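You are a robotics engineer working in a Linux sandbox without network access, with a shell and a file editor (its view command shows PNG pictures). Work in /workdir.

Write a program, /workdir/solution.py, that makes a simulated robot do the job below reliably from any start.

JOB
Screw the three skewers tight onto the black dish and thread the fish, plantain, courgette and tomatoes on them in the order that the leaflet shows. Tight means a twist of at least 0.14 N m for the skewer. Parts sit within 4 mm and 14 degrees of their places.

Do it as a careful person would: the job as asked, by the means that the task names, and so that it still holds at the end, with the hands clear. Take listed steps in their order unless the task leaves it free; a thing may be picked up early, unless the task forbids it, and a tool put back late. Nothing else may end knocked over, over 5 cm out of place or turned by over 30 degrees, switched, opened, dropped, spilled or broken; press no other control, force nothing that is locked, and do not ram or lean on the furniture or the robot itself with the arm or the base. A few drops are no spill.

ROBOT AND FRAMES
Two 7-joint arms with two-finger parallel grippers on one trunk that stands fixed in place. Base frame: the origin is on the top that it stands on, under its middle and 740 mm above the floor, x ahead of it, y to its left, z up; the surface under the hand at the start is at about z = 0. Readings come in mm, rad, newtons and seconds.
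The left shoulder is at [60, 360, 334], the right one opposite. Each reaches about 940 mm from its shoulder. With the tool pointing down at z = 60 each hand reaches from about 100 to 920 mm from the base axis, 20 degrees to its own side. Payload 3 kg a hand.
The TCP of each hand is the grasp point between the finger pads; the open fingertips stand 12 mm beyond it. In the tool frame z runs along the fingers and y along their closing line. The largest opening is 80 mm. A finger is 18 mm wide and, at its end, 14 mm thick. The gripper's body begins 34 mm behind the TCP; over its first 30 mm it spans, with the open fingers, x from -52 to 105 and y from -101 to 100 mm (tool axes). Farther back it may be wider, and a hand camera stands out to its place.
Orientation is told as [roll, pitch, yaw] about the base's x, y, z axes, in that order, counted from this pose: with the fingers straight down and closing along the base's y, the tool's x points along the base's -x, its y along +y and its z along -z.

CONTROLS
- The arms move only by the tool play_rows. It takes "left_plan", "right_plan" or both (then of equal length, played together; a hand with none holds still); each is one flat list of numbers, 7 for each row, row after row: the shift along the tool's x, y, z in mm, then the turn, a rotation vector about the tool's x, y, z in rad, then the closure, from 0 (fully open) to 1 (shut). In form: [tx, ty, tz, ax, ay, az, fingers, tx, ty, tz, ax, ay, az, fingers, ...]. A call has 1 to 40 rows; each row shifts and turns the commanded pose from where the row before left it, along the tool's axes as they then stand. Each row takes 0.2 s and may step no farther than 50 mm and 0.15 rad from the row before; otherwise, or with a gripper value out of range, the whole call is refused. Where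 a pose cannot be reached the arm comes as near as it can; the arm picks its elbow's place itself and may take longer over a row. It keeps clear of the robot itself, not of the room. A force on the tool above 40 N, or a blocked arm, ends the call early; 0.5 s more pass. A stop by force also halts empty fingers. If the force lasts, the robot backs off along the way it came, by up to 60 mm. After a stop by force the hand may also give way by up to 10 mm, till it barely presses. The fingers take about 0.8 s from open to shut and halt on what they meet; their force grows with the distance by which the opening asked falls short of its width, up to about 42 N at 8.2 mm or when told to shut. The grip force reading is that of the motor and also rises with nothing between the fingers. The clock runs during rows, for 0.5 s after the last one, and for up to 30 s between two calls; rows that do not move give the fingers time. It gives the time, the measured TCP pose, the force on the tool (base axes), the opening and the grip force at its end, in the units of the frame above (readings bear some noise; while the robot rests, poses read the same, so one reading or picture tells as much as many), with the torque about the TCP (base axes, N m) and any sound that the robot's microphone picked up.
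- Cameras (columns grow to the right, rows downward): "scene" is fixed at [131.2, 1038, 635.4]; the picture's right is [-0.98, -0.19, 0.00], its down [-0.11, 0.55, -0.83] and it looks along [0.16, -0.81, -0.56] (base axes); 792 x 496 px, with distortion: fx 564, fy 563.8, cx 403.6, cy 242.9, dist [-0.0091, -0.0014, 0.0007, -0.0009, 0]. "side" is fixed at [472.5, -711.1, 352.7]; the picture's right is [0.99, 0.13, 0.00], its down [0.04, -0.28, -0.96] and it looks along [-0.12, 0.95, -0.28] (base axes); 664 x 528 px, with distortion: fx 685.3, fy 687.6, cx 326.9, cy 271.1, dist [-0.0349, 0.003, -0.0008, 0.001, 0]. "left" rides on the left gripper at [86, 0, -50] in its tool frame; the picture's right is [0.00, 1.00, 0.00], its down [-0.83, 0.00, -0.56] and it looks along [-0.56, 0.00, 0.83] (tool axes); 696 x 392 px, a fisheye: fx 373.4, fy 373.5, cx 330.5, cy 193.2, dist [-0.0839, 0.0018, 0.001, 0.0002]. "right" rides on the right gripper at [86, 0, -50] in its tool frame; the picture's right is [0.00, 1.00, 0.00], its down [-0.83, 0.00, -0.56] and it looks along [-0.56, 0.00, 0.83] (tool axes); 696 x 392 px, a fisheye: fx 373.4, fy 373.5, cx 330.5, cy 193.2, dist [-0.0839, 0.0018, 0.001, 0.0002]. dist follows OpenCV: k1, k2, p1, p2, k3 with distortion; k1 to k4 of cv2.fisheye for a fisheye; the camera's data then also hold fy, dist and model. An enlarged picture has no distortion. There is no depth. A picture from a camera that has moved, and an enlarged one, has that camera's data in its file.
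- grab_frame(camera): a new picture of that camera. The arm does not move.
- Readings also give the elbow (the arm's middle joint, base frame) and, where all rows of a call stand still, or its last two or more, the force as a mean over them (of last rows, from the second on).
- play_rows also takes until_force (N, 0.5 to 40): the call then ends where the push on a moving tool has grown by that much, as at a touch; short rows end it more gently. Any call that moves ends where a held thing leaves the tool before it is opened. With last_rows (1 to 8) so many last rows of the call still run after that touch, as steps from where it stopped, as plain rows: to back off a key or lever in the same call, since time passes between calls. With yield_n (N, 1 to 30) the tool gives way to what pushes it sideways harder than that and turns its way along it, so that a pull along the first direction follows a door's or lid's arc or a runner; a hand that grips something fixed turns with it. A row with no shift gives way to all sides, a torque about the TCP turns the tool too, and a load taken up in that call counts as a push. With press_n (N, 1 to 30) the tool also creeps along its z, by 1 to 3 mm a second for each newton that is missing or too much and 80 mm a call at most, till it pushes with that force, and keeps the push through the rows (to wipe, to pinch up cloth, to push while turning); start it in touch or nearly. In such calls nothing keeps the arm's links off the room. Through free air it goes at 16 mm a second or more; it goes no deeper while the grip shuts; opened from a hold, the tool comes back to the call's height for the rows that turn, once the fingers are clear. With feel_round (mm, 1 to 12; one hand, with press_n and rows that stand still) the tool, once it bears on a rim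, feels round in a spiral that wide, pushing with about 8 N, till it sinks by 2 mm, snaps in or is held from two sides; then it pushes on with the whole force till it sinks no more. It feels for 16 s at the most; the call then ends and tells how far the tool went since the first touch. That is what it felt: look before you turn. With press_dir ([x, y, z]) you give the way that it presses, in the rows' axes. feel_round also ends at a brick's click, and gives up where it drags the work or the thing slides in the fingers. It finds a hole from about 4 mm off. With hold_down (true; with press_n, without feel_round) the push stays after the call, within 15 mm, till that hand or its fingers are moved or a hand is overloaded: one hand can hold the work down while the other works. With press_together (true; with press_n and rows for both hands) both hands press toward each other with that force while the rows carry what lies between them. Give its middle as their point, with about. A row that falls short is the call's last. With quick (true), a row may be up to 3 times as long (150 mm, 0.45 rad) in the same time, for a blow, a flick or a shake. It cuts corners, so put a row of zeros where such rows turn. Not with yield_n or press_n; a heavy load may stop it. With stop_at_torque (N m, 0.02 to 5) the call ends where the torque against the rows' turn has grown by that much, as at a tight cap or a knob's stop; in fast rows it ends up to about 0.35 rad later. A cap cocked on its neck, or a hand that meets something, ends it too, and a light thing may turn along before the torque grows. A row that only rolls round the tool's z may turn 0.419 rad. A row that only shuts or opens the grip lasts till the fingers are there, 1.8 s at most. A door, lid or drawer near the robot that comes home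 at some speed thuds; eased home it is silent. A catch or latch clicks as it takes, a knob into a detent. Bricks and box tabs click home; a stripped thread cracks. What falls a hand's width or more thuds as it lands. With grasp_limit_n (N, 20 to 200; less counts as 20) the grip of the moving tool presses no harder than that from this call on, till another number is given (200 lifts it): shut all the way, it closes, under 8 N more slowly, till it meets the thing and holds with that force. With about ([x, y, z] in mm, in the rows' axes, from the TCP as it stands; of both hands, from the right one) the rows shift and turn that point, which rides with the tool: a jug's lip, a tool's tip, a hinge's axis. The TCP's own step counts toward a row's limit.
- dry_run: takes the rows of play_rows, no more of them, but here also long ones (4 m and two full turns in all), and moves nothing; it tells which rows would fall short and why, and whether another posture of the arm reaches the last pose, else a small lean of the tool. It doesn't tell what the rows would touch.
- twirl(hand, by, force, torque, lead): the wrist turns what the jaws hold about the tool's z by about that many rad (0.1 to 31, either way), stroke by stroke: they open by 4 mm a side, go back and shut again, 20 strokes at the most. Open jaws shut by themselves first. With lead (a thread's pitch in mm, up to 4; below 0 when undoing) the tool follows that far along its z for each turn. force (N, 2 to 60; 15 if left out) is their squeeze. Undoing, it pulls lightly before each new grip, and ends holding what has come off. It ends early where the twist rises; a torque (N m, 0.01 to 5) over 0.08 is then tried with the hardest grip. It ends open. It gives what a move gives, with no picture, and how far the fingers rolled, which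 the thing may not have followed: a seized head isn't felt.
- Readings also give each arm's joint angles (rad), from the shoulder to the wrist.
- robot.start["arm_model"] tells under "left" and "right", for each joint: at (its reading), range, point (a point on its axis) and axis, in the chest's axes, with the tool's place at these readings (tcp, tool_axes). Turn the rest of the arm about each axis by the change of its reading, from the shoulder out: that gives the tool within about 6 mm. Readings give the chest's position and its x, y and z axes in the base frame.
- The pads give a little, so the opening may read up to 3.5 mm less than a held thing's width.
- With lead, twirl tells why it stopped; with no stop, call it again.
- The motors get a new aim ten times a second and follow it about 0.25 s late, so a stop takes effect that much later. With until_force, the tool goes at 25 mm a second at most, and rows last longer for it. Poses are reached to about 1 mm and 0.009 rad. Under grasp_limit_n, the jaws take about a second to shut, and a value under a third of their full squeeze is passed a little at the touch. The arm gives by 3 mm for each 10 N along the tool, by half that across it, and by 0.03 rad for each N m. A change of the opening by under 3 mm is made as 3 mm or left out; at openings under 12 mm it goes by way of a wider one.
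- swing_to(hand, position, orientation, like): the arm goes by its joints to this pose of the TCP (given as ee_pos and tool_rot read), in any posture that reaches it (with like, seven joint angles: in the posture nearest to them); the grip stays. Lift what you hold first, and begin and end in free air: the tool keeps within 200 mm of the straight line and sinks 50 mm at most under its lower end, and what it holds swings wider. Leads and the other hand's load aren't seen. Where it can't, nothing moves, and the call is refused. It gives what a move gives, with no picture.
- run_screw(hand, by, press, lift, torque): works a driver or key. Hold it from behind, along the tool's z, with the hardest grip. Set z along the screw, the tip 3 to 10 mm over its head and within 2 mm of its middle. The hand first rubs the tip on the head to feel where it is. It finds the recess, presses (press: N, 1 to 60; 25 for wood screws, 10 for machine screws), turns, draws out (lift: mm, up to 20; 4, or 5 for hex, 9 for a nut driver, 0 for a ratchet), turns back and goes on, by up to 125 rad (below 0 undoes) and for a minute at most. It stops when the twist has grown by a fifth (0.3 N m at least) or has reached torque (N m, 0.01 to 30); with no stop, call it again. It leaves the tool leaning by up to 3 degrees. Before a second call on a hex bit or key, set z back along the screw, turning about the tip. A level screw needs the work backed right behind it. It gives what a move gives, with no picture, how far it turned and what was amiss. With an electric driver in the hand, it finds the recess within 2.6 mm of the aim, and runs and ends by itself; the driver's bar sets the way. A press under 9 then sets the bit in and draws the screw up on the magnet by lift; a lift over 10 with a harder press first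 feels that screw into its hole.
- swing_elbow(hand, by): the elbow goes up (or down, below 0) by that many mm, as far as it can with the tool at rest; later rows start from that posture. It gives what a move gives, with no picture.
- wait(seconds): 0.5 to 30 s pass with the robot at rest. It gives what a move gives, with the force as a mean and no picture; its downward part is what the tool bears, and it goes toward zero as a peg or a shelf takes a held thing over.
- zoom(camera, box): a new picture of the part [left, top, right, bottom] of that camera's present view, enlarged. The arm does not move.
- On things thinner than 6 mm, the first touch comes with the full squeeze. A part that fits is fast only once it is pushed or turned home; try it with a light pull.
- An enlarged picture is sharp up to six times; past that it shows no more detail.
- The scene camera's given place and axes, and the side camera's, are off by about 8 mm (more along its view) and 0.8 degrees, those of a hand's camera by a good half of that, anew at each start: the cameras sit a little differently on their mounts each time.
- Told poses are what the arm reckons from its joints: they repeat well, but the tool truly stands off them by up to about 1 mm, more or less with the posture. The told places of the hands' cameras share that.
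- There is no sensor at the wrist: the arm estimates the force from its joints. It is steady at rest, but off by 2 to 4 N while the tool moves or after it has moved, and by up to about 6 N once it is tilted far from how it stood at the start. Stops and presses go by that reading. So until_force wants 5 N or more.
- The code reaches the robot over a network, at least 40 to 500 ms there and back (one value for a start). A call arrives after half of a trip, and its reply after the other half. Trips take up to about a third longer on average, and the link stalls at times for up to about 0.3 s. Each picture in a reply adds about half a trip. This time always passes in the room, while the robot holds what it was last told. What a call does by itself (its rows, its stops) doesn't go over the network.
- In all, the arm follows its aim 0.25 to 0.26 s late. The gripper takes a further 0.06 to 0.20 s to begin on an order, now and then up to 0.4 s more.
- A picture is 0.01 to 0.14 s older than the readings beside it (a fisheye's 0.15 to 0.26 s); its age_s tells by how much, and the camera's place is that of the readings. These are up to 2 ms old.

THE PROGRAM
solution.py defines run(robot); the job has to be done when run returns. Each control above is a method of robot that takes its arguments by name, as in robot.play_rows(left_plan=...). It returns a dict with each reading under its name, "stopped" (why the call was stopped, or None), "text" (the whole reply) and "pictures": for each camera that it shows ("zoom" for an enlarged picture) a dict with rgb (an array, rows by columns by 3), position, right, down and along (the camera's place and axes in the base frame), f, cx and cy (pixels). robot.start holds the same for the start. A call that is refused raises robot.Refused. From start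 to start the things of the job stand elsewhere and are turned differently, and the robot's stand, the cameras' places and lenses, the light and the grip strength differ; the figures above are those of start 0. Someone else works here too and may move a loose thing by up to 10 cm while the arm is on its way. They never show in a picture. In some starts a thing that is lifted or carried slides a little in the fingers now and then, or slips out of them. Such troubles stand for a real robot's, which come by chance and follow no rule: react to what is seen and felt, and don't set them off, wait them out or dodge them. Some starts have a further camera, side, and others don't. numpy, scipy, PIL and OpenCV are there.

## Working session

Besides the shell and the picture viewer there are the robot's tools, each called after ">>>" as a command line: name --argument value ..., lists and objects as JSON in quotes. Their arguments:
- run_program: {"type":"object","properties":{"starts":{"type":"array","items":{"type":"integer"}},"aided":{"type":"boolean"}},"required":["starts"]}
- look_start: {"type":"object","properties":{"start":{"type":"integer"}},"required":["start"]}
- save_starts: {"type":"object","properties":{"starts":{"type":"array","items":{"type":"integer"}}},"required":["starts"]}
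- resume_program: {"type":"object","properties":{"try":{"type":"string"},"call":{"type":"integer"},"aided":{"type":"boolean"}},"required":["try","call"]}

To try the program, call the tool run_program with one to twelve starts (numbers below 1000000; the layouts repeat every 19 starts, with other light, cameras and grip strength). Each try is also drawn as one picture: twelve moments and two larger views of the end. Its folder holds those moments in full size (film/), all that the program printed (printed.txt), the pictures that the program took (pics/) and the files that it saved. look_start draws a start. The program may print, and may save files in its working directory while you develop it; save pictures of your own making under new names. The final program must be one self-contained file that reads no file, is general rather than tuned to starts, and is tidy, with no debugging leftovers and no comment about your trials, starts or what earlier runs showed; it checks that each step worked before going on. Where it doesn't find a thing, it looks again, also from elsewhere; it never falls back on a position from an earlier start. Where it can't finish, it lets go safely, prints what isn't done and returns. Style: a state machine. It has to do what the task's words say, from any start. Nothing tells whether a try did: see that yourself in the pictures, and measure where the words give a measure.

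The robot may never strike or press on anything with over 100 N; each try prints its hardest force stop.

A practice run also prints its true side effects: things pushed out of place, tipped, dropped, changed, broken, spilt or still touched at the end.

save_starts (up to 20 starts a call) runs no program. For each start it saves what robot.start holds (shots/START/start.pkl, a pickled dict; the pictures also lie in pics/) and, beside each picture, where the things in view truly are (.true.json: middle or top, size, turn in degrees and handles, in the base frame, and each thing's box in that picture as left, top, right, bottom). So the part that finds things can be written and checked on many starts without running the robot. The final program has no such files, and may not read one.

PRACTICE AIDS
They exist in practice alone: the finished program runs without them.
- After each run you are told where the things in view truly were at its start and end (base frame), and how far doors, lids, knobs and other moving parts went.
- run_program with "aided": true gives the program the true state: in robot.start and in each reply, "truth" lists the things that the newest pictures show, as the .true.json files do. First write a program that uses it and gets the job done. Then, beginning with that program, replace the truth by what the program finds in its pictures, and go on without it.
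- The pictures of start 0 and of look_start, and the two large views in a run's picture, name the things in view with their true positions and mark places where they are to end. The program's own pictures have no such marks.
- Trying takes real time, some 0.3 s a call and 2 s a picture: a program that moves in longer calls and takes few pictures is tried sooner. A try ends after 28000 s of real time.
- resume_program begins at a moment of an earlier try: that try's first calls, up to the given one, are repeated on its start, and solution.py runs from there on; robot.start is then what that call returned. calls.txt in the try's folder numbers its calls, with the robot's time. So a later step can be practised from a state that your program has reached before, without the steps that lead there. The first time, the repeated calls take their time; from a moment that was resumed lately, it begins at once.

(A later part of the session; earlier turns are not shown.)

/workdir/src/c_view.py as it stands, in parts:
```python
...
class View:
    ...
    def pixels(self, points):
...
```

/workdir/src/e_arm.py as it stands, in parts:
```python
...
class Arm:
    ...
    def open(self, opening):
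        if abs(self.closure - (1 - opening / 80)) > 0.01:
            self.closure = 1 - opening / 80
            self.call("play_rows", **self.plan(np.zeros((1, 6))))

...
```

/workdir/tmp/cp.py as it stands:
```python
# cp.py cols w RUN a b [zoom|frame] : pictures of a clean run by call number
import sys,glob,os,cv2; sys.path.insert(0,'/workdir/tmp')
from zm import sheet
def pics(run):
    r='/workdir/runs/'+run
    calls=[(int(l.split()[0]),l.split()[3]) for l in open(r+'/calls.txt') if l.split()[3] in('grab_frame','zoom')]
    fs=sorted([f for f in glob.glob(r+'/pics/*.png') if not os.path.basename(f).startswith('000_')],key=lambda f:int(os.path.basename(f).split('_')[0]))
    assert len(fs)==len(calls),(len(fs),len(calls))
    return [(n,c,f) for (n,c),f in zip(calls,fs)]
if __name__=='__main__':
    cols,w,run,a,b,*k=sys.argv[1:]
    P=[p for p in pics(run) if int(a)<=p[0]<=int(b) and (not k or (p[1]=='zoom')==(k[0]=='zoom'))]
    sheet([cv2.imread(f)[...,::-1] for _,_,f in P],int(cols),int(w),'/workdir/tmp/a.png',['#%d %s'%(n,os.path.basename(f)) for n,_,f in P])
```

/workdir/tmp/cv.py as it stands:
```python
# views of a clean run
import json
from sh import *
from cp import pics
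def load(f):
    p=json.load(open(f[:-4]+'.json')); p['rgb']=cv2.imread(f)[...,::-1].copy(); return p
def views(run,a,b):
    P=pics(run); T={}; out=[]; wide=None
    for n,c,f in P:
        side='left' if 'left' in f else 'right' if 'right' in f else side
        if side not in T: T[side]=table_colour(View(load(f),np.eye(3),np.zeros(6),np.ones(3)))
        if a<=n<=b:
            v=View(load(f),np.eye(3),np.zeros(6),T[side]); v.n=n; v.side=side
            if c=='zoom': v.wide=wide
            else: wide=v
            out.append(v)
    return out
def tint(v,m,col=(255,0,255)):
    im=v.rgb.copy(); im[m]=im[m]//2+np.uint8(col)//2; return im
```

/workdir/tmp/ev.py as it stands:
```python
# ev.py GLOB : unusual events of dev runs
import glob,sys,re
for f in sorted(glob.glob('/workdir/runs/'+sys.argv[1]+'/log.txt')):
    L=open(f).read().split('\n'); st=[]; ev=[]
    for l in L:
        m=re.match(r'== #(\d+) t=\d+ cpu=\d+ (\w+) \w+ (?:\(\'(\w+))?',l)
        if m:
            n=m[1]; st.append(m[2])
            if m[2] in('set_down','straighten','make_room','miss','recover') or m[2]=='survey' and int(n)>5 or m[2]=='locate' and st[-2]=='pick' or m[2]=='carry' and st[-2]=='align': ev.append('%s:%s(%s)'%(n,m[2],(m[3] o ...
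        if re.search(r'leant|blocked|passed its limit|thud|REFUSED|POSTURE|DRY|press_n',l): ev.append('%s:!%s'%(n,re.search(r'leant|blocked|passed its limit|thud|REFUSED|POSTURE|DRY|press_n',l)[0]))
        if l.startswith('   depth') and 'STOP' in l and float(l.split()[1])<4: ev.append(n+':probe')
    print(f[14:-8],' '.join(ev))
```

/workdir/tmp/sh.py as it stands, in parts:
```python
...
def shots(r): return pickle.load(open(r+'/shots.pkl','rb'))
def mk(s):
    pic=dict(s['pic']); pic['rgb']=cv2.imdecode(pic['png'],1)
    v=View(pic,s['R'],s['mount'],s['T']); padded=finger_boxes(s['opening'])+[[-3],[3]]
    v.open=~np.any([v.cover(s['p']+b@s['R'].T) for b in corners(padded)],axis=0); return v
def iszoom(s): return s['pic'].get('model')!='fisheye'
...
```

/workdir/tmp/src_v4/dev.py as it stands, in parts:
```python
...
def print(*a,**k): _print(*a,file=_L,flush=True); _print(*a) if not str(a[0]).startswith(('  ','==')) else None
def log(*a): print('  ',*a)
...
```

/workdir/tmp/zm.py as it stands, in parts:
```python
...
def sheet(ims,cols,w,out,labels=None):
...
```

```bash
cd /workdir; python tmp/ev.py '080*'; grep -n "" runs/080_start1004/log.txt | awk -F: '$1>0' | grep -n "tomato\|eased\|slide\|depth" | sed -n 1,400p | cut -d: -f3- | cut -c1-190 | awk '/== #8[0-9][0-9]|== #9[0-9][0-9]/{f=1} f' | head -70
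```

```text
080_start1001 2:!POSTURE 2:!POSTURE 86:set_down(fish) 185:!press_n 327:set_down(fish) 459:!POSTURE 701:set_down(plan) 701:!REFUSED
080_start1004 395:!thud 474:!POSTURE 523:!thud 632:!POSTURE 650:!POSTURE 659:!thud 675:recover(toma) 693:survey(toma) 693:!POSTURE 746:set_down(toma) 777:set_down(toma) 812:set_down(toma) 851:set_down(toma) 890:recover(toma) 908:survey(toma) 908:!POSTURE 999:!POSTURE 1048:recover(toma) 1066:survey(toma) 1123:recover(toma) 1141:survey(toma) 1141:!POSTURE 1198:recover(toma) 1216:survey(toma) 1216:!POSTURE 1273:recover(toma) 1291:survey(toma) 1343:!thud 1348:recover(toma) 1363:survey(toma) 1412:set_down(toma) 1443:!thud 1448:recover(toma) 1463:survey(toma) 1521:recover(toma) 1536:survey(toma) 1593:recover(toma) 1608:survey(toma) 1608:!POSTURE 1665:!thud 1688:survey(toma)
080_start1030 329:set_down(plan)
080_start1034 316:!thud 403:!thud 732:set_down(fish) 814:set_down(toma)
080_start1083 2:!POSTURE 578:!POSTURE
080_start173 293:!POSTURE 302:!POSTURE 450:set_down(fish) 486:set_down(fish) 509:locate(fish) 744:!POSTURE 869:!thud 870:recover(plan) 887:survey(plan) 916:!POSTURE 933:recover(plan) 951:survey(plan) 951:!POSTURE 978:!POSTURE
== #812 t=1341 cpu=45 carry right ('tomato', array([524.,  -3.,  16.]), 0)
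== #812 t=1341 cpu=45 set_down right ('tomato', array([524.,  -3.,  16.]), 0)
== #819 t=1354 cpu=45 choose right ('tomato', array([525.,  -3.,  14.]), 0)
== #819 t=1354 cpu=45 locate right ('tomato', array([525.,  -3.,  14.]), 0)
== #828 t=1363 cpu=46 pick right ('tomato', array([525.,  -1.,  15.]), 0)
   pick tomato [525.   -1.8  15.2] d [ 0. -1.  0.] tilt 88 yaw 143 q 0.73 || err [ 0.   0.2 -0.8] tilt 90 yaw 130.0
   eased 12 33.1 30.08 30.1 0.6
== #851 t=1404 cpu=52 carry right ('tomato', array([525.,  -1.,  15.]), 0)
== #851 t=1404 cpu=52 set_down right ('tomato', array([525.,  -1.,  15.]), 0)
== #858 t=1419 cpu=52 choose right ('tomato', array([524.,  -4.,  15.]), 0)
== #858 t=1419 cpu=52 locate right ('tomato', array([524.,  -4.,  15.]), 0)
== #867 t=1427 cpu=53 pick right ('tomato', array([524.,  -4.,  15.]), 0)
   pick tomato [523.   -3.3  15. ] d [-1.4  0.2  0. ] tilt 86 yaw -25 q 0.64 || err [-1.  -0.3 -1. ] tilt 90 yaw 40.0
   eased 10 33.1 29.97 30.1 0.1
== #888 t=1461 cpu=59 carry right ('tomato', array([524.,  -3.,  15.]), 0)
carry: the tomato has slipped out of the fingers
== #890 t=1462 cpu=59 recover right ('tomato', array([524.,  -3.,  15.]), 0)
== #893 t=1465 cpu=59 inspect right ('tomato', array([524.,  -3.,  15.]), 0)
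   inspect tomato [372.8  91.  113.5] d [0. 0. 0.] tilt 0 yaw -88 q 0.00 || err [-2.2 75.  46.5] tilt 0 yaw -145.0
   inspect tomato [372.8  91.  113.5] d [0. 0. 0.] tilt 0 yaw -88 q 0.00 || err [-2.2 75.  46.5] tilt 0 yaw -145.0
   inspect tomato [372.8  91.  113.5] d [0. 0. 0.] tilt 0 yaw -88 q 0.00 || err [-2.2 75.  46.5] tilt 0 yaw -145.0
inspect: the tomato is not on its post
== #908 t=1478 cpu=60 survey right ('tomato', array([524.,  -3.,  15.]), 0)
   eased 7 35.0 32.94 33.2 2.1
   depth 11.9 off [0.1 0.2] 
   depth 56.6 off [0.1 0.1] 
   depth 10.5 off [ 0.3 -0.2] 
   depth 47.2 off [ 0.4 -0.7] 
== #1018 t=1619 cpu=66 locate left ('tomato', array([524.,  -3.,  18.]), 0)
== #1027 t=1628 cpu=67 pick left ('tomato', array([524.,  -3.,  15.]), 0)
   pick tomato [523.3  -2.5  15.4] d [-0.9  0.6  0. ] tilt 87 yaw -111 q 0.61 || err [-1.7  0.5 -0.6] tilt 90 yaw 39.0
   eased 10 33.1 29.97 27.6 19.8
== #1046 t=1663 cpu=72 carry left ('tomato', array([524.,  -3.,  15.]), 0)
carry: the tomato has slipped out of the fingers
== #1048 t=1664 cpu=72 recover left ('tomato', array([524.,  -3.,  15.]), 0)
== #1051 t=1668 cpu=73 inspect left ('tomato', array([524.,  -3.,  15.]), 0)
   inspect tomato [373.6  91.  113.5] d [0. 0. 0.] tilt 0 yaw -88 q 0.00 || err [-1.4 74.  46.5] tilt 0 yaw -145.0
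   inspect tomato [373.6  91.  113.5] d [0. 0. 0.] tilt 0 yaw -88 q 0.00 || err [-1.4 74.  46.5] tilt 0 yaw -145.0
   inspect tomato [373.6  91.  113.5] d [0. 0. 0.] tilt 0 yaw -88 q 0.00 || err [-1.4 74.  46.5] tilt 0 yaw -145.0
inspect: the tomato is not on its post
== #1066 t=1681 cpu=73 survey left ('tomato', array([524.,  -3.,  15.]), 0)
== #1092 t=1714 cpu=75 locate right ('tomato', array([523.,  -3.,  18.]), 0)
== #1100 t=1722 cpu=75 pick right ('tomato', array([525.,  -4.,  14.]), 0)
   pick tomato [523.8  -3.5  14.5] d [-1.4  0.1  0. ] tilt 83 yaw -130 q 0.72 || err [-1.2 -0.5 -1.5] tilt 90 yaw 39.0
   eased 10 33.1 29.93 30.1 0.1
== #1121 t=1755 cpu=80 carry right ('tomato', array([525.,  -4.,  14.]), 0)
carry: the tomato has slipped out of the fingers
== #1123 t=1756 cpu=80 recover right ('tomato', array([525.,  -4.,  14.]), 0)
== #1126 t=1758 cpu=80 inspect right ('tomato', array([525.,  -4.,  14.]), 0)
   inspect tomato [373.2  90.3 113.5] d [0. 0. 0.] tilt 0 yaw -88 q 0.00 || err [-1.8 73.3 46.5] tilt 0 yaw -145.0
   inspect tomato [373.2  90.3 113.5] d [0. 0. 0.] tilt 0 yaw -88 q 0.00 || err [-1.8 73.3 46.5] tilt 0 yaw -145.0
   inspect tomato [373.2  90.3 113.5] d [0. 0. 0.] tilt 0 yaw -88 q 0.00 || err [-1.8 73.3 46.5] tilt 0 yaw -145.0
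inspect: the tomato is not on its post
== #1141 t=1771 cpu=80 survey right ('tomato', array([525.,  -4.,  14.]), 0)
== #1167 t=1805 cpu=82 locate left ('tomato', array([524.,  -3.,  18.]), 0)
== #1175 t=1814 cpu=82 pick left ('tomato', array([524.,  -1.,  14.]), 0)
   pick tomato [525.3  -2.6  14.2] d [ 0.9 -1.8  0. ] tilt 86 yaw 92 q 0.64 || err [ 0.3  0.4 -1.8] tilt 90 yaw 39.0
   eased 10 33.1 29.97 30.1 0.0
== #1196 t=1847 cpu=86 carry left ('tomato', array([525.,  -2.,  14.]), 0)
carry: the tomato has slipped out of the fingers
== #1198 t=1848 cpu=86 recover left ('tomato', array([525.,  -2.,  14.]), 0)
== #1201 t=1851 cpu=86 inspect left ('tomato', array([525.,  -2.,  14.]), 0)
   inspect tomato [372.9  90.9 113.5] d [0. 0. 0.] tilt 0 yaw -88 q 0.00 || err [-2.1 73.9 46.5] tilt 0 yaw -145.0
   inspect tomato [372.9  90.9 113.5] d [0. 0. 0.] tilt 0 yaw -88 q 0.00 || err [-2.1 73.9 46.5] tilt 0 yaw -145.0
   inspect tomato [372.9  90.9 113.5] d [0. 0. 0.] tilt 0 yaw -88 q 0.00 || err [-2.1 73.9 46.5] tilt 0 yaw -145.0
inspect: the tomato is not on its post
== #1216 t=1864 cpu=87 survey left ('tomato', array([525.,  -2.,  14.]), 0)
== #1242 t=1897 cpu=89 locate right ('tomato', array([524.,  -2.,  18.]), 0)
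== #1250 t=1906 cpu=89 pick right ('tomato', array([526.,  -3.,  15.]), 0)
   pick tomato [524.8  -2.9  14.6] d [-0.7  0.4  0. ] tilt 86 yaw 28 q 0.59 || err [-0.2  0.1 -1.4] tilt 90 yaw 40.0
```

```bash
cd /workdir; awk '/== #5[89][0-9]|== #6[0-9][0-9]/{f=1} /== #812/{f=0} f' runs/080_start1004/log.txt | grep -v "POSTURE\|dish \[" | cut -c1-220 | head -70; grep -n "eased" runs/080_start1004/log.txt | tr '\n' ';'; grep -n "thud" runs/080_start1004/log.txt | cut -c1-250
```

```text
== #589 t=1015 cpu=25 carry right ('tomato', array([ 351., -200.,   26.]), 2)
   descent right [378. -57. 134.] yaw 47 lean -0 roll -0 (array([0.3, 0. , 2.1]), array([-0., -0., -1.]))
== #591 t=1017 cpu=25 align right ('tomato', array([ 351., -200.,   26.]), 2)
== #597 t=1022 cpu=25 thread right ('tomato', array([ 351., -200.,   26.]), 2)
   slide 0.9 grip 32.9 1.2 err [-1.1 -0.8 -0.4] tilt 0 yaw 36.0
   #603 play_rows {'until_force': 6} [378.2, -57.4, 168.1] F [1.9, 1.9, 1.5] Tz 0.07 op 32.9 1.0  
   depth 11.0 off [ 0.2 -1.2] 
   slide 0.8 grip 32.9 1.0 err [-0.9 -0.5  0.1] tilt 3 yaw 36.0
   #606 play_rows {'until_force': 6} [378.6, -57.0, 134.3] F [-0.4, 1.8, 0.3] Tz 0.12 op 32.9 2.3  
   depth 44.8 off [ 0.6 -0.8] 
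== #609 t=1038 cpu=25 inspect right ('tomato', array([ 351., -200.,   26.]), 2)
   inspect tomato [375.9 -57.7  95.3] d [-1.9 -1.3  2.8] tilt 0 yaw -88 q 0.88 || err [-2.1 -0.7  3.3] tilt 0 yaw 39.0
   TRUTH inspect [([378.0, -58.0, 49.0], -81.0, 0), ([378.0, -57.0, 70.0], -16.0, 0), ([378.0, -57.0, 92.0], 39.0, 0), ([378.0, -58.0, 91.0], -135.0, 0)]
== #613 t=1039 cpu=26 choose right ('tomato', array([ 351., -200.,   26.]), 2)
== #614 t=1044 cpu=26 locate left ('plantain', array([441., 253.,  11.]), 1)
   fit 2 [438.8 253.4  18.2] tilt 27 yaw -16 q 0.92 || err [-0.2  1.4  0.2] tilt 28 yaw 62.0
== #622 t=1052 cpu=26 pick left ('plantain', array([439., 253.,  18.]), 1)
   descent left [440. 256.  27.] yaw -26 lean 7 roll -16 (array([-1.2,  0. ,  8.9]), array([-0.26, -0.  , -0.97]))
   pick plantain [438.9 252.6  18.2] d [ 0.1 -0.8  0. ] tilt 27 yaw -16 q 0.87 || err [-0.1  0.6  0.2] tilt 28 yaw 62.0
   #629 play_rows {'until_force': 8} [440.2, 255.3, 26.8] F [-0.2, 0.7, -0.7] Tz 0.1 op 54.9 0.2  
   #630 play_rows {'grasp_limit_n': 20} [440.2, 255.4, 26.8] F [-0.1, 0.7, -0.7] Tz 0.1 op 40.2 17.4  
== #632 t=1068 cpu=27 carry left ('plantain', array([439., 253.,  18.]), 1)
   descent left [377.  14. 134.] yaw 113 lean -15 roll -0 (array([-1.,  0.,  9.]), array([-0.26, -0.  , -0.97]))
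== #634 t=1073 cpu=27 align left ('plantain', array([439., 253.,  18.]), 1)
== #640 t=1078 cpu=27 thread left ('plantain', array([439., 253.,  18.]), 1)
   #642 play_rows {'until_force': 6} [377.0, 14.6, 172.6] F [0.9, -2.2, 0.4] Tz 0.13 op 40.2 18.0  
   depth 9.3 off [ 0.3 -0.5] 
   #643 play_rows {'until_force': 6} [377.1, 13.9, 148.0] F [3.1, -4.6, -2.7] Tz 0.08 op 40.2 17.3 stopped in row 11 (left hand): the force on the tool changed by as much as was asked; the commanded pose now l 
   depth 33.9 off [ 0.4 -1.2] STOP
== #646 t=1090 cpu=27 inspect left ('plantain', array([439., 253.,  18.]), 1)
   askew -4 dish -88 err [-0.6  1.1  0. ] tilt 0 yaw -159.0
   inspect plantain [375.9  15.4  95.1] d [ 0.5 -2.7  3.1] tilt 0 yaw -92 q 0.47 || err [-0.1 -1.6  3.1] tilt 0 yaw -159.0
   TRUTH inspect [([376.0, 5.0, 15.0], -88.0, 0), ([375.0, 16.0, 67.0], -145.0, 0), ([375.0, 17.0, 45.0], 34.0, 0), ([376.0, 17.0, 92.0], -159.0, 0), ([376.0, 17.0, 91.0], -30.0, 0)]
== #650 t=1091 cpu=27 choose left ('plantain', array([439., 253.,  18.]), 1)
== #650 t=1091 cpu=27 locate left ('tomato', array([ 208., -205.,   18.]), 0)
   fit 2 [ 205.9 -204.4   14.1] tilt 1 yaw 6 q 0.79 || err [-1.1  0.6  0.1] tilt 0 yaw 111.0
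   resting_pose tomato [ 205.8 -204.4   14. ] d [-0.  0.  0.] tilt 0 yaw 6 q 0.79 || err [-1.2  0.6 -0. ] tilt 0 yaw 111.0
== #659 t=1101 cpu=28 pick left ('tomato', array([ 206., -204.,   14.]), 0)
   descent left [ 206. -204.   16.] yaw 6 lean 15 roll -0 (array([-0.5, -0. ,  1.9]), array([ 0.26, -0.  , -0.97]))
   pick tomato [ 206.6 -204.6   14. ] d [ 0.7 -0.2  0. ] tilt 0 yaw 6 q 0.96 || err [-0.4  0.4 -0. ] tilt 0 yaw 111.0
   #667 play_rows {'until_force': 8} [206.2, -205.0, 15.5] F [0.7, -0.3, -1.5] Tz 0.23 op 46.9 0.0  
   eased 4 33.1 32.07 32.5 2.1
   #673 play_rows {} [217.0, -203.4, 234.7] F [-0.2, 1.9, -1.9] Tz -0.13 op 31.8 0.0  heard: thud
== #673 t=1127 cpu=28 carry left ('tomato', array([ 206., -204.,   14.]), 0)
carry: the tomato has slipped out of the fingers
== #675 t=1128 cpu=28 recover left ('tomato', array([ 206., -204.,   14.]), 0)
== #678 t=1131 cpu=28 inspect left ('tomato', array([ 206., -204.,   14.]), 0)
   inspect tomato [372.8  91.5 113.5] d [0. 0. 0.] tilt 0 yaw -88 q 0.00 || err [-2.2 75.5 46.5] tilt 0 yaw -145.0
   inspect tomato [372.8  91.5 113.5] d [0. 0. 0.] tilt 0 yaw -88 q 0.00 || err [-2.2 75.5 46.5] tilt 0 yaw -145.0
   inspect tomato [372.8  91.5 113.5] d [0. 0. 0.] tilt 0 yaw -88 q 0.00 || err [-2.2 75.5 46.5] tilt 0 yaw -145.0
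inspect: the tomato is not on its post
   TRUTH inspect [([374.0, 92.0, 91.0], -129.0, 0), ([373.0, 92.0, 47.0], -13.0, 0), ([373.0, 91.0, 70.0], -97.0, 0), ([373.0, 92.0, 91.0], 76.0, 0)]
== #693 t=1149 cpu=29 survey left ('tomato', array([ 206., -204.,   14.]), 0)
   [('plan', 329, 235), ('fish', 451, 186), ('toma', 220, -234)]
== #720 t=1185 cpu=31 choose right 
== #721 t=1191 cpu=31 locate left ('tomato', array([ 220., -234.,   18.]), 0)
   fit 2 [ 219.  -232.9   14.8] tilt 87 yaw 179 q 0.87 || err [-0.   1.1 -1.2] tilt 99 yaw -152.0
== #730 t=1201 cpu=31 pick left ('tomato', array([ 219., -233.,   15.]), 0)
   descent right [ 219. -233.   19.] yaw 10 lean 29 roll 3 (array([-1.9,  0. ,  3.5]), array([-0.,  1.,  0.]))
   pick tomato [ 218.6 -234.3   14.8] d [-0.4 -1.4  0. ] tilt 87 yaw 179 q 0.83 || err [-0.4 -0.3 -1.2] tilt 99 yaw -152.0
   #738 play_rows {'until_force': 8} [219.4, -233.6, 18.6] F [1.2, 2.2, -0.7] Tz 0.15 op 43.0 0.0  
   eased 6 29.3 27.60 28.0 1.8
== #746 t=1232 cpu=32 carry right ('tomato', array([ 219., -234.,   15.]), 0)
   no descent
== #746 t=1232 cpu=32 set_down right ('tomato', array([ 219., -234.,   15.]), 0)
   no descent
   descent right [524.  -5.  20.] yaw -80 lean 29 roll 3 (array([-1.3,  0. ,  3.5]), array([-0.,  1.,  0.]))
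   #750 play_rows {'until_force': 6} [524.2, -3.9, 22.8] F [-0.7, 1.3, 0.0] Tz -0.1 op 28.0 1.9 stopped in row 24 (right hand): the force on the tool changed by as much as was asked; the commanded pose now  
== #753 t=1246 cpu=32 choose right ('tomato', array([524.,  -3.,  19.]), 0)
== #753 t=1246 cpu=32 locate right ('tomato', array([524.,  -3.,  19.]), 0)
138:   eased 6 35.0 33.29 33.6 1.7;211:   eased 6 35.0 33.29 33.6 1.5;236:   eased 1 33.1 33.08 33.2 1.4;304:   eased 2 33.1 32.73 32.9 1.9;352:   eased 4 33.1 32.07 32.5 2.1;374:   eased 6 29.3 27.60 28.0 1.8;388:   eased 6 33.1 31.37 31.8 1.8;402:   eased 10 33.1 29.97 30.1 1.3;416:   eased 12 33.1 30.08 30.1 0.6;430:   eased 10 33.1 29.97 30.1 0.1;452:   eased 7 35.0 32.94 33.2 2.1;500:   eased 10 33.1 29.97 27.6 19.8;520:   eased 10 33.1 29.93 30.1 0.1;541:   eased 10 33.1 29.97 30.1 0.0;562:   eased 10 33.1 29.93 30.1 0.2;582:   eased 9 33.1 30.32 30.8 2.3;605:   eased 6 33.1 31.37 31.5 1.6;619:   eased 6 33.1 31.37 31.8 2.3;642:   eased 12 33.1 30.08 28.3 21.1;663:   eased 10 33.1 29.93 30.1 0.1;684:   eased 6 33.1 31.33 31.5 1.3;197:   #399 play_rows {} [377.2, 17.8, 153.9] F [-1.5, 1.9, -0.2] Tz -0.08 op 57.0 0.0  heard: thud
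270:   #526 play_rows {} [378.3, -56.3, 168.7] F [-1.7, 1.1, 1.0] Tz 0.08 op 57.0 0.1  heard: thud
353:   #673 play_rows {} [217.0, -203.4, 234.7] F [-0.2, 1.9, -1.9] Tz -0.13 op 31.8 0.0  heard: thud
584:   #1344 swing_to {} [373.4, 90.8, 234.5] F [-0.5, 2.2, -0.5] Tz 0.08 op 30.1 0.0  heard: thud
621:   #1444 swing_to {} [369.5, 91.6, 233.9] F [-0.3, 0.9, -1.0] Tz -0.12 op 31.1 0.0  heard: thud
695:   #1673 play_rows {'until_force': 6} [374.4, 92.3, 133.7] F [0.0, 2.0, 1.0] Tz 0.23 op 31.1 0.0  heard: thud
```

```bash
cd /workdir; awk '/== #753 .*locate/{f=1} /== #893/{f=0} f' runs/080_start1004/log.txt | grep -v "POSTURE\|dish \[\|resting" | cut -c1-200; sed -n '494,503p;572,586p;600,622p;636,645p;678,698p' runs/080_start1004/log.txt | grep -v "POSTURE\|dish \[\|resting\|== " | cut -c1-200
```

```text
== #753 t=1246 cpu=32 locate right ('tomato', array([524.,  -3.,  19.]), 0)
   fit 2 [525.5  -1.1  15.7] tilt 86 yaw 146 q 0.85 || err [ 0.5 -0.1 -0.3] tilt 90 yaw 101.0
== #762 t=1253 cpu=33 pick right ('tomato', array([525.,  -1.,  16.]), 0)
   descent right [525.  -1.  20.] yaw 13 lean 11 roll -5 (array([-0.7, -0. ,  3.9]), array([-0.97,  0.  , -0.26]))
   pick tomato [524.1  -0.9  15.7] d [-1.3  0.3  0. ] tilt 86 yaw 146 q 0.89 || err [-0.9  0.1 -0.3] tilt 90 yaw 101.0
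   #769 play_rows {'until_force': 8} [524.4, -0.9, 19.6] F [-0.2, 2.0, 0.8] Tz 0.19 op 46.9 0.0  
   eased 6 33.1 31.37 31.8 1.8
== #777 t=1285 cpu=38 carry right ('tomato', array([525.,  -1.,  16.]), 0)
   no descent
== #777 t=1285 cpu=38 set_down right ('tomato', array([525.,  -1.,  16.]), 0)
   no descent
   descent right [523.  -4.  20.] yaw 43 lean 11 roll -5 (array([-1.1, -0. ,  3.8]), array([-0.97,  0.  , -0.26]))
   #781 play_rows {'until_force': 6} [523.7, -2.5, 19.1] F [-0.1, 1.0, 0.6] Tz 0.03 op 31.5 1.4  
== #784 t=1298 cpu=38 choose right ('tomato', array([524.,  -2.,  15.]), 0)
== #784 t=1298 cpu=38 locate right ('tomato', array([524.,  -2.,  15.]), 0)
   fit 2 [523.7  -1.8  16.3] tilt 88 yaw -91 q 0.94 || err [-0.3  0.2  0.3] tilt 90 yaw 131.0
== #793 t=1307 cpu=39 pick right ('tomato', array([524.,  -2.,  16.]), 0)
   descent right [524.  -2.  22.] yaw 40 lean -1 roll -2 (array([ 0.1, -0. ,  6. ]), array([ 1.  ,  0.  , -0.05]))
   pick tomato [523.4  -3.4  16.3] d [-0.3 -1.7  0. ] tilt 88 yaw -91 q 0.88 || err [-0.6 -1.4  0.3] tilt 90 yaw 131.0
   #800 play_rows {'until_force': 8} [523.0, -2.9, 22.8] F [-1.1, 1.2, 0.5] Tz 0.0 op 46.5 0.1  
   eased 10 33.1 29.97 30.1 1.3
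== #812 t=1341 cpu=45 carry right ('tomato', array([524.,  -3.,  16.]), 0)
   no descent
== #812 t=1341 cpu=45 set_down right ('tomato', array([524.,  -3.,  16.]), 0)
   no descent
   descent right [524.  -4.  22.] yaw 40 lean -1 roll -2 (array([-0.2, -0. ,  5.7]), array([ 1.  ,  0.  , -0.05]))
   #816 play_rows {'until_force': 6} [524.1, -2.6, 19.3] F [-2.1, 2.1, 1.3] Tz -0.11 op 30.1 1.0  
== #819 t=1354 cpu=45 choose right ('tomato', array([525.,  -3.,  14.]), 0)
== #819 t=1354 cpu=45 locate right ('tomato', array([525.,  -3.,  14.]), 0)
   fit 2 [525.   -0.8  15.2] tilt 88 yaw 143 q 0.84 || err [-0.   1.2 -0.8] tilt 90 yaw 130.0
== #828 t=1363 cpu=46 pick right ('tomato', array([525.,  -1.,  15.]), 0)
   descent right [525.  -1.  19.] yaw 39 lean 13 roll 6 (array([-0.9, -0. ,  3.9]), array([-0.97,  0.  , -0.26]))
   pick tomato [525.   -1.8  15.2] d [ 0. -1.  0.] tilt 88 yaw 143 q 0.73 || err [ 0.   0.2 -0.8] tilt 90 yaw 130.0
   #835 play_rows {'until_force': 8} [524.7, -1.5, 18.6] F [1.2, 3.3, 0.6] Tz 0.1 op 46.9 0.0  
   eased 12 33.1 30.08 30.1 0.6
== #851 t=1404 cpu=52 carry right ('tomato', array([525.,  -1.,  15.]), 0)
   no descent
== #851 t=1404 cpu=52 set_down right ('tomato', array([525.,  -1.,  15.]), 0)
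   no descent
   descent right [523.  -4.  20.] yaw -51 lean 13 roll 6 (array([-1.2, -0. ,  3.2]), array([-0.97,  0.  , -0.26]))
   #855 play_rows {'until_force': 6} [523.6, -3.6, 18.7] F [-0.5, 2.6, 2.7] Tz 0.08 op 30.1 1.7  
== #858 t=1419 cpu=52 choose right ('tomato', array([524.,  -4.,  15.]), 0)
== #858 t=1419 cpu=52 locate right ('tomato', array([524.,  -4.,  15.]), 0)
   fit 2 [524.4  -3.5  15. ] tilt 86 yaw -25 q 0.71 || err [ 0.4 -0.5 -1. ] tilt 90 yaw 40.0
== #867 t=1427 cpu=53 pick right ('tomato', array([524.,  -4.,  15.]), 0)
   descent right [524.  -4.  17.] yaw -51 lean 11 roll 2 (array([-0.4,  0. ,  2. ]), array([-0.97, -0.  , -0.26]))
   pick tomato [523.   -3.3  15. ] d [-1.4  0.2  0. ] tilt 86 yaw -25 q 0.64 || err [-1.  -0.3 -1. ] tilt 90 yaw 40.0
   #874 play_rows {'until_force': 8} [523.6, -2.7, 16.4] F [0.0, 2.6, -0.6] Tz -0.01 op 46.9 0.1  
   eased 10 33.1 29.97 30.1 0.1
== #888 t=1461 cpu=59 carry right ('tomato', array([524.,  -3.,  15.]), 0)
carry: the tomato has slipped out of the fingers
== #890 t=1462 cpu=59 recover right ('tomato', array([524.,  -3.,  15.]), 0)
   fit 2 [524.3  -3.1  15.4] tilt 87 yaw -111 q 0.68 || err [-0.7 -0.1 -0.6] tilt 90 yaw 39.0
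   descent left [525.  -3.  19.] yaw -47 lean 12 roll -7 (array([-0.8,  0. ,  3.9]), array([-0.97,  0.  , -0.26]))
   pick tomato [523.3  -2.5  15.4] d [-0.9  0.6  0. ] tilt 87 yaw -111 q 0.61 || err [-1.7  0.5 -0.6] tilt 90 yaw 39.0
   #1034 play_rows {'until_force': 8} [524.0, -1.5, 20.2] F [0.3, 0.2, -0.9] Tz 0.18 op 46.9 0.0  
   eased 10 33.1 29.97 27.6 19.8
carry: the tomato has slipped out of the fingers
   [('toma', 524, -3)]
   fit 2 [524.9  -0.4  13.8] tilt 29 yaw -74 q 0.59 || err [-0.1  2.6 -2.2] tilt 90 yaw 40.0
   descent left [525.  -0.  16.] yaw 57 lean 1 roll 3 (array([-0., -0.,  2.]), array([ 0.5 , -0.  , -0.87]))
   pick tomato [525.8  -0.5  13.8] d [ 0.9 -0.2  0. ] tilt 29 yaw -74 q 0.70 || err [ 0.8  2.5 -2.2] tilt 90 yaw 40.0
   #1332 play_rows {'until_force': 8} [525.8, -0.5, 16.0] F [0.2, 1.8, 0.1] Tz 0.13 op 46.9 0.0  
   eased 9 33.1 30.32 30.8 2.3
   #1344 swing_to {} [373.4, 90.8, 234.5] F [-0.5, 2.2, -0.5] Tz 0.08 op 30.1 0.0  heard: thud
   descent left [374.  91. 134.] yaw 32 lean 30 roll -0 (array([ 0. , -0. ,  1.6]), array([ 0.5 , -0.  , -0.87]))
   fit 2 [498.5 112.9  14. ] tilt 72 yaw 82 q 0.85 || err [ 0.5 -0.1  0. ] tilt 116 yaw 159.0
   descent right [499. 113.  18.] yaw 73 lean -3 roll 3 (array([ 0.2, -0. ,  4. ]), array([-0.97,  0.  , -0.26]))
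   pick tomato [497.7 112.5  14. ] d [-0.8 -0.3  0. ] tilt 72 yaw 82 q 0.69 || err [-0.3 -0.5  0. ] tilt 116 yaw 159.0
   #1404 play_rows {'until_force': 8} [498.7, 112.3, 18.3] F [-0.8, 1.1, 0.4] Tz 0.05 op 46.5 0.2  
   eased 6 33.1 31.37 31.5 1.6
   no descent
   no descent
   descent right [524.  -4.  21.] yaw 43 lean -3 roll 3 (array([ 0. , -0. ,  4.2]), array([-0.97,  0.  , -0.26]))
   #1416 play_rows {'until_force': 6} [524.6, -3.9, 17.9] F [0.2, 3.3, -0.1] Tz 0.06 op 31.5 2.2 stopped in row 24 (right hand): the force on the tool changed by as much as was asked; the commanded po
   fit 2 [523.4  -2.6  14.5] tilt 58 yaw 39 q 0.85 || err [-0.6  1.4  0.5] tilt 116 yaw 129.0
   descent right [523.  -2.  18.] yaw -134 lean -13 roll 5 (array([ 0.9, -0. ,  3.9]), array([ 0.71, -0.  , -0.71]))
   pick tomato [523.2  -4.5  14.5] d [-0.2 -1.9  0. ] tilt 58 yaw 39 q 0.58 || err [-0.8 -0.5  0.5] tilt 116 yaw 129.0
   #1435 play_rows {'until_force': 8} [523.3, -3.7, 19.1] F [-0.8, 2.3, -0.2] Tz 0.24 op 46.5 0.0  
   eased 6 33.1 31.37 31.8 2.3
   #1444 swing_to {} [369.5, 91.6, 233.9] F [-0.3, 0.9, -1.0] Tz -0.12 op 31.1 0.0  heard: thud
   descent right [369.  92. 134.] yaw 167 lean 45 roll -0 (array([ 1.3, -0. ,  4.5]), array([ 0.71, -0.  , -0.71]))
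   fit 2 [495.3  68.6  14.1] tilt 89 yaw 77 q 0.88 || err [0.3 0.6 0.1] tilt 90 yaw -100.0
   descent left [495.  69.  18.] yaw 172 lean -2 roll 5 (array([ 0.2, -0. ,  4. ]), array([ 1.  ,  0.  , -0.05]))
   pick tomato [494.9  69.   14.1] d [-0.4  0.4  0. ] tilt 89 yaw 77 q 0.76 || err [-0.1  1.   0.1] tilt 90 yaw -100.0
   #1505 play_rows {'until_force': 8} [495.3, 69.5, 17.4] F [-0.9, 3.2, 0.6] Tz 0.1 op 46.9 0.0  
   eased 12 33.1 30.08 28.3 21.1
carry: the tomato has slipped out of the fingers
   fit 2 [494.9  70.9  12.7] tilt 20 yaw -62 q 0.62 || err [-0.1  1.9 -1.3] tilt 90 yaw -99.0
   descent left [495.  71.  17.] yaw 57 lean 10 roll 2 (array([-0.7,  0. ,  3.9]), array([ 0.5 , -0.  , -0.87]))
   pick tomato [495.4  70.6  12.7] d [ 0.5 -0.3  0. ] tilt 20 yaw -62 q 0.62 || err [ 0.4  1.6 -1.3] tilt 90 yaw -99.0
   #1649 play_rows {'until_force': 8} [495.5, 71.0, 16.9] F [-0.2, 0.9, 0.2] Tz 0.14 op 46.9 0.0  
   eased 6 33.1 31.33 31.5 1.3
   descent left [374.  92. 134.] yaw 32 lean 30 roll -0 (array([-0.8,  0. ,  3.9]), array([ 0.5 , -0.  , -0.87]))
   slide 0.7 grip 31.5 1.4 err [ 0.9  0.3 -2.1] tilt 84 yaw -120.0
   #1669 play_rows {'until_force': 6} [374.7, 91.9, 170.4] F [1.2, 2.4, 0.1] Tz 0.24 op 31.1 0.0  
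   depth 10.4 off [0.1 0.4] 
   slide 2.8 grip 31.1 0.6 err [  1.7   1.2 -11.4] tilt 88 yaw -129.0
   #1673 play_rows {'until_force': 6} [374.4, 92.3, 133.7] F [0.0, 2.0, 1.0] Tz 0.23 op 31.1 0.0  heard: thud
   depth 47.1 off [-0.2  0.8] 
   inspect tomato [373.5  90.8 113.5] d [0. 0. 0.] tilt 0 yaw -88 q 0.00 || err [-1.5 73.8 46.5] tilt 0 yaw -145.0
```

```bash
cd /workdir/tmp; cat > q6.py <<'E'
import glob,re,collections,numpy as np
rows=[];tilts=collections.Counter()
for f in sorted(glob.glob('/workdir/runs/0[4-8]*/log.txt')):
    kind=None;tilt=None;held=None;last=None
    for l in open(f):
        m=re.match(r"== #(\d+) t=\d+ cpu=\d+ (\w+) \w+ (?:\('(\w+))?",l)
        if m: n,st,kind=m[1],m[2],m[3]
        m=re.match(r'   pick tomato .*\|\| err .* tilt (\d+)',l)
        if m: tilt=int(m[1]); tilts[min(tilt,180-tilt)]+=1
        if l.startswith('   eased') and st=='pick':
            _,c,w,cmd,op,F=l.split(); c=int(c);w,cmd,op,F=map(float,(w,cmd,op,F))
            last=dict(run=f[14:-8],n=n,kind=kind,tilt=tilt if kind=='tomato' else None,c=c,w=w,cmd=cmd,op=op,F=F,extra=c-1-(w-cmd)/0.35,later=[]); rows.append(last)
        m=re.match(r'   slide .* grip ([\d.]+) ([\d.]+)',l)
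        if m and last: last['later'].append(float(m[2]))
        if 'has slipped out' in l and last and last['kind'] in l: last['slip']=l.split(':')[0]
print(sorted(tilts.items()))
T=[r for r in rows if r['kind']=='tomato']
up=[r for r in T if r['tilt'] is not None and min(r['tilt'],180-r['tilt'])<10]
print(len(up),'upright cmd',sorted(collections.Counter(round(r['cmd']*2.857)/2.857//0.01/100 for r in up).items()))
print('extra',[(r['run'],r['n'],r['kind'][:2],r['tilt'],r['c'],r['w'],r['cmd'],r['F']) for r in rows if r['extra']>0.6])
print('slips',[(r['run'],r['n'],r['kind'][:2],r['tilt'],r['cmd'],r['F'],r['slip']) for r in rows if 'slip' in r and '1004' not in r['run']])
print('lying',[(r['run'][4:].replace('start',''),r['tilt'],r['w'],r['cmd'],r['F']) for r in T if r not in up and '1004' not in r['run']])
print(len(rows),len(T))
E
python q6.py
```

```text
Traceback (most recent call last):
  File "/workdir/tmp/q6.py", line 11, in <module>
    _,c,w,cmd,op,F=l.split(); c=int(c);w,cmd,op,F=map(float,(w,cmd,op,F))
    ^^^^^^^^^^^^^^
ValueError: not enough values to unpack (expected 6, got 5)
```

```bash
cd /workdir/tmp; sed -i "s/if l.startswith('   eased') and st=='pick':/if l.startswith('   eased') and st=='pick' and len(l.split())==6:/" q6.py; python q6.py | cut -c1-2500
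```

```text
[(0, 196), (51, 1), (62, 4), (64, 2), (81, 1), (90, 12)]
166 upright cmd [(30.8, 8), (31.15, 9), (31.5, 20), (31.85, 7), (32.2, 17), (32.55, 21), (32.9, 23), (33.25, 61)]
extra [('049_start48', '561', 'to', 0, 5, 31.7, 31.68, 1.5), ('049_start48', '683', 'to', 0, 3, 31.7, 32.42, 1.6), ('049_start48', '800', 'fi', None, 12, 33.6, 30.11, 3.3), ('049_start48', '953', 'to', 0, 1, 31.7, 33.08, 1.4), ('049_start48', '1019', 'to', 0, 8, 31.7, 30.67, 2.4), ('049_start48', '1102', 'to', 0, 3, 31.7, 32.42, 1.8), ('053_start48', '384', 'fi', None, 4, 33.6, 33.99, 1.8), ('053_start48', '455', 'fi', None, 7, 33.6, 32.94, 5.6), ('053_start48', '523', 'to', 0, 3, 31.7, 32.38, 1.3), ('053_start48', '641', 'to', 0, 6, 31.7, 31.37, 2.0), ('053_start48', '767', 'fi', None, 6, 33.6, 33.29, 1.3), ('053_start48', '913', 'to', 0, 2, 31.7, 32.77, 4.0), ('053_start48', '940', 'to', 0, 2, 31.7, 32.73, 5.0), ('054_start49', '371', 'fi', None, 6, 33.6, 33.29, 1.9), ('054_start49', '413', 'to', 0, 1, 31.7, 33.08, 1.5), ('054_start49', '496', 'fi', None, 6, 33.6, 33.29, 1.6), ('054_start49', '577', 'to', 0, 1, 31.7, 33.08, 1.6), ('054_start49', '659', 'to', 0, 2, 31.7, 32.73, 1.8), ('054_start49', '743', 'fi', None, 6, 39.4, 39.06, 5.1), ('054_start49', '778', 'fi', None, 7, 33.6, 32.94, 6.5), ('054_start50', '381', 'fi', None, 6, 33.6, 33.29, 1.5), ('054_start50', '424', 'to', 0, 2, 31.7, 32.77, 1.6), ('054_start50', '470', 'fi', None, 6, 33.6, 33.29, 6.7), ('054_start50', '550', 'to', 0, 6, 31.7, 31.37, 1.7), ('054_start50', '673', 'to', 0, 1, 31.7, 33.08, 1.8), ('054_start50', '754', 'fi', None, 6, 33.6, 33.29, 2.2), ('054_start52', '378', 'fi', None, 6, 33.6, 33.29, 4.2), ('054_start52', '422', 'to', 0, 1, 31.7, 33.12, 1.5), ('054_start52', '483', 'fi', None, 6, 33.6, 33.29, 1.6), ('054_start52',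 '604', 'to', 0, 6, 31.7, 31.37, 2.1), ('054_start52', '689', 'to', 0, 1, 31.7, 33.12, 1.4), ('054_start52', '741', 'fi', None, 6, 33.6, 33.29, 1.7), ('054_start57', '320', 'fi', None, 6, 33.6, 33.29, 1.8), ('054_start57', '399', 'to', 0, 6, 31.7, 31.37, 1.7), ('054_start57', '488', 'fi', None, 6, 33.6, 33.29, 1.8), ('054_start57', '531', 'to', 0, 8, 31.7, 30.63, 4.3), ('054_start57', '696', 'to', 0, 8, 31.7, 30.63, 5.4), ('054_start57', '753', 'fi', None, 7, 33.6, 32.94, 5.8), ('055_start53', '400', 'fi', None, 5, 33.6, 33.64, 1.5), ('055_start53', '442', 'to', 0, 6, 31.7, 31.33, 2.1), ('055_start53', '527', 'fi', None, 3, 40.6, 41.26, 1.7), ('055_start53', '559', 'fi', None, 6, 33.6, 33.29, 1.9), ('055_start53', '602', 'to', 0, 1, 31.7, 33.08, 1.7), ('055_start53', '719', 'to', 0, 6, 31.7, 31.33, 2.0), ('055_start53', '765', 'fi', None, 6, 33.6, 33.29, 1.6
slips [('049_start48', '953', 'to', 0, 33.08, 1.4, 'carry'), ('055_start56', '425', 'fi', None, 35.24, 0.0, 'carry'), ('055_start56', '929', 'to', 0, 33.12, 1.8, 'align'), ('061_start104', '451', 'to', 0, 33.08, 1.6, 'carry'), ('061_start104', '694', 'to', 0, 32.42, 1.7, 'carry'), ('061_start121', '389', 'fi', None, 33.29, 1.8, 'carry'), ('064_start125', '791', 'fi', None, 39.41, 1.6, 'carry'), ('066_start132', '462', 'fi', None, 33.29, 2.0, 'carry'), ('066_start133', '444', 'fi', None, 33.29, 1.4, 'align'), ('070_start155', '634', 'fi', None, 35.24, 1.4, 'carry'), ('071_start159', '717', 'to', 0, 32.42, 1.9, 'carry'), ('071_start159', '1115', 'to', 0, 32.03, 2.0, 'carry'), ('071_start159', '1184', 'to', 0, 33.08, 1.9, 'align'), ('071_start163', '1078', 'fi', None, 39.41, 1.3, 'carry'), ('074_start174', '601', 'fi', None, 35.24, 1.5, 'carry')]
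lying [('153', 62, 33.1, 32.73, 4.6), ('153', 129, 33.1, 31.68, 5.6), ('158', 62, 33.1, 31.33, 1.5), ('170', None, 34.6, 31.83, 1.9), ('170', None, 33.1, 32.73, 4.8), ('172', 62, 33.1, 31.48, 4.2), ('172', 62, 33.1, 31.02, 2.3)]
386 188
```

```bash
cd /workdir/tmp; cat >> q6.py <<'E'
print('----')
R=[r for r in rows if r['run']>='061']
print('n',len(R),'extra',[(r['run'],r['n'],r['kind'][:2],r['tilt'],r['c'],r['w'],r['cmd'],r['F']) for r in R if r['extra']>0.6 and '1004' not in r['run']])
for k in ('tomato','fish'): print(k,np.percentile([r['F'] for r in R if r['kind']==k and '1004' not in r['run']],[0,5,25,50,75,95,100]),'later',np.percentile([min(r['later']) for r in R if r['kind']==k and r['later']] or [0],[0,5,25,50,75,95,100]))
print([(r['run'],r['n'],r['tilt'],r['w'],r['cmd'],r['F']) for r in T if r['tilt']==90 and '1004' not in r['run']])
E
python q6.py | sed -n '/----/,$p' | cut -c1-1500; grep -h "DROP\|thud" /workdir/runs/07[014]*/log.txt | grep -c "DROP . tomato"; grep -h "fit 2" -B1 /workdir/runs/07[0134]*/log.txt | grep -A1 "locate.*tomato" | grep -o "tilt [0-9]* yaw [-0-9.]*$" | awk '{print $2}' | sort -n | uniq -c | tr '\n' ';'
```

```text
----
n 315 extra [('074_start172', '677', 'to', 62, 8, 33.1, 31.48, 4.2)]
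tomato [1.3  1.3  1.5  1.7  2.2  5.53 7.1 ] later [0.4   0.595 1.1   1.35  1.8   5.305 6.7  ]
fish [1.3  1.3  1.5  1.8  2.2  6.11 7.6 ] later [0. 0. 0. 0. 0. 0. 0.]
[]
26
     51 0;      4 62;      1 129;      2 180;
```

```bash
cd /workdir/tmp; export OMP_NUM_THREADS=1; cat > q7.py <<'E'
from cv import *
S=shots('/workdir/runs/080_start1004'); ims=[];lab=[]
for s in S:
    if 650<s['n']<1050 and s['kind']=='tomato' and s['state'] in('locate','pick','carry') and (iszoom(s) or s['state']!='locate'):
        v=mk(s); im=v.rgb
        if not iszoom(s):
            c=s['thing'][0] if s['state']=='pick' else s['p']
            u=np.clip(v.pixels(c)[0],[90,90],[600,302]).astype(int); im=im[u[1]-90:u[1]+90,u[0]-90:u[0]+90]
        ims.append(im); lab.append('#%d %s'%(s['n'],s['state']))
sheet(ims[:32],8,200,'/workdir/tmp/a.png',lab)
E
python q7.py
```

```text
(no output)
```

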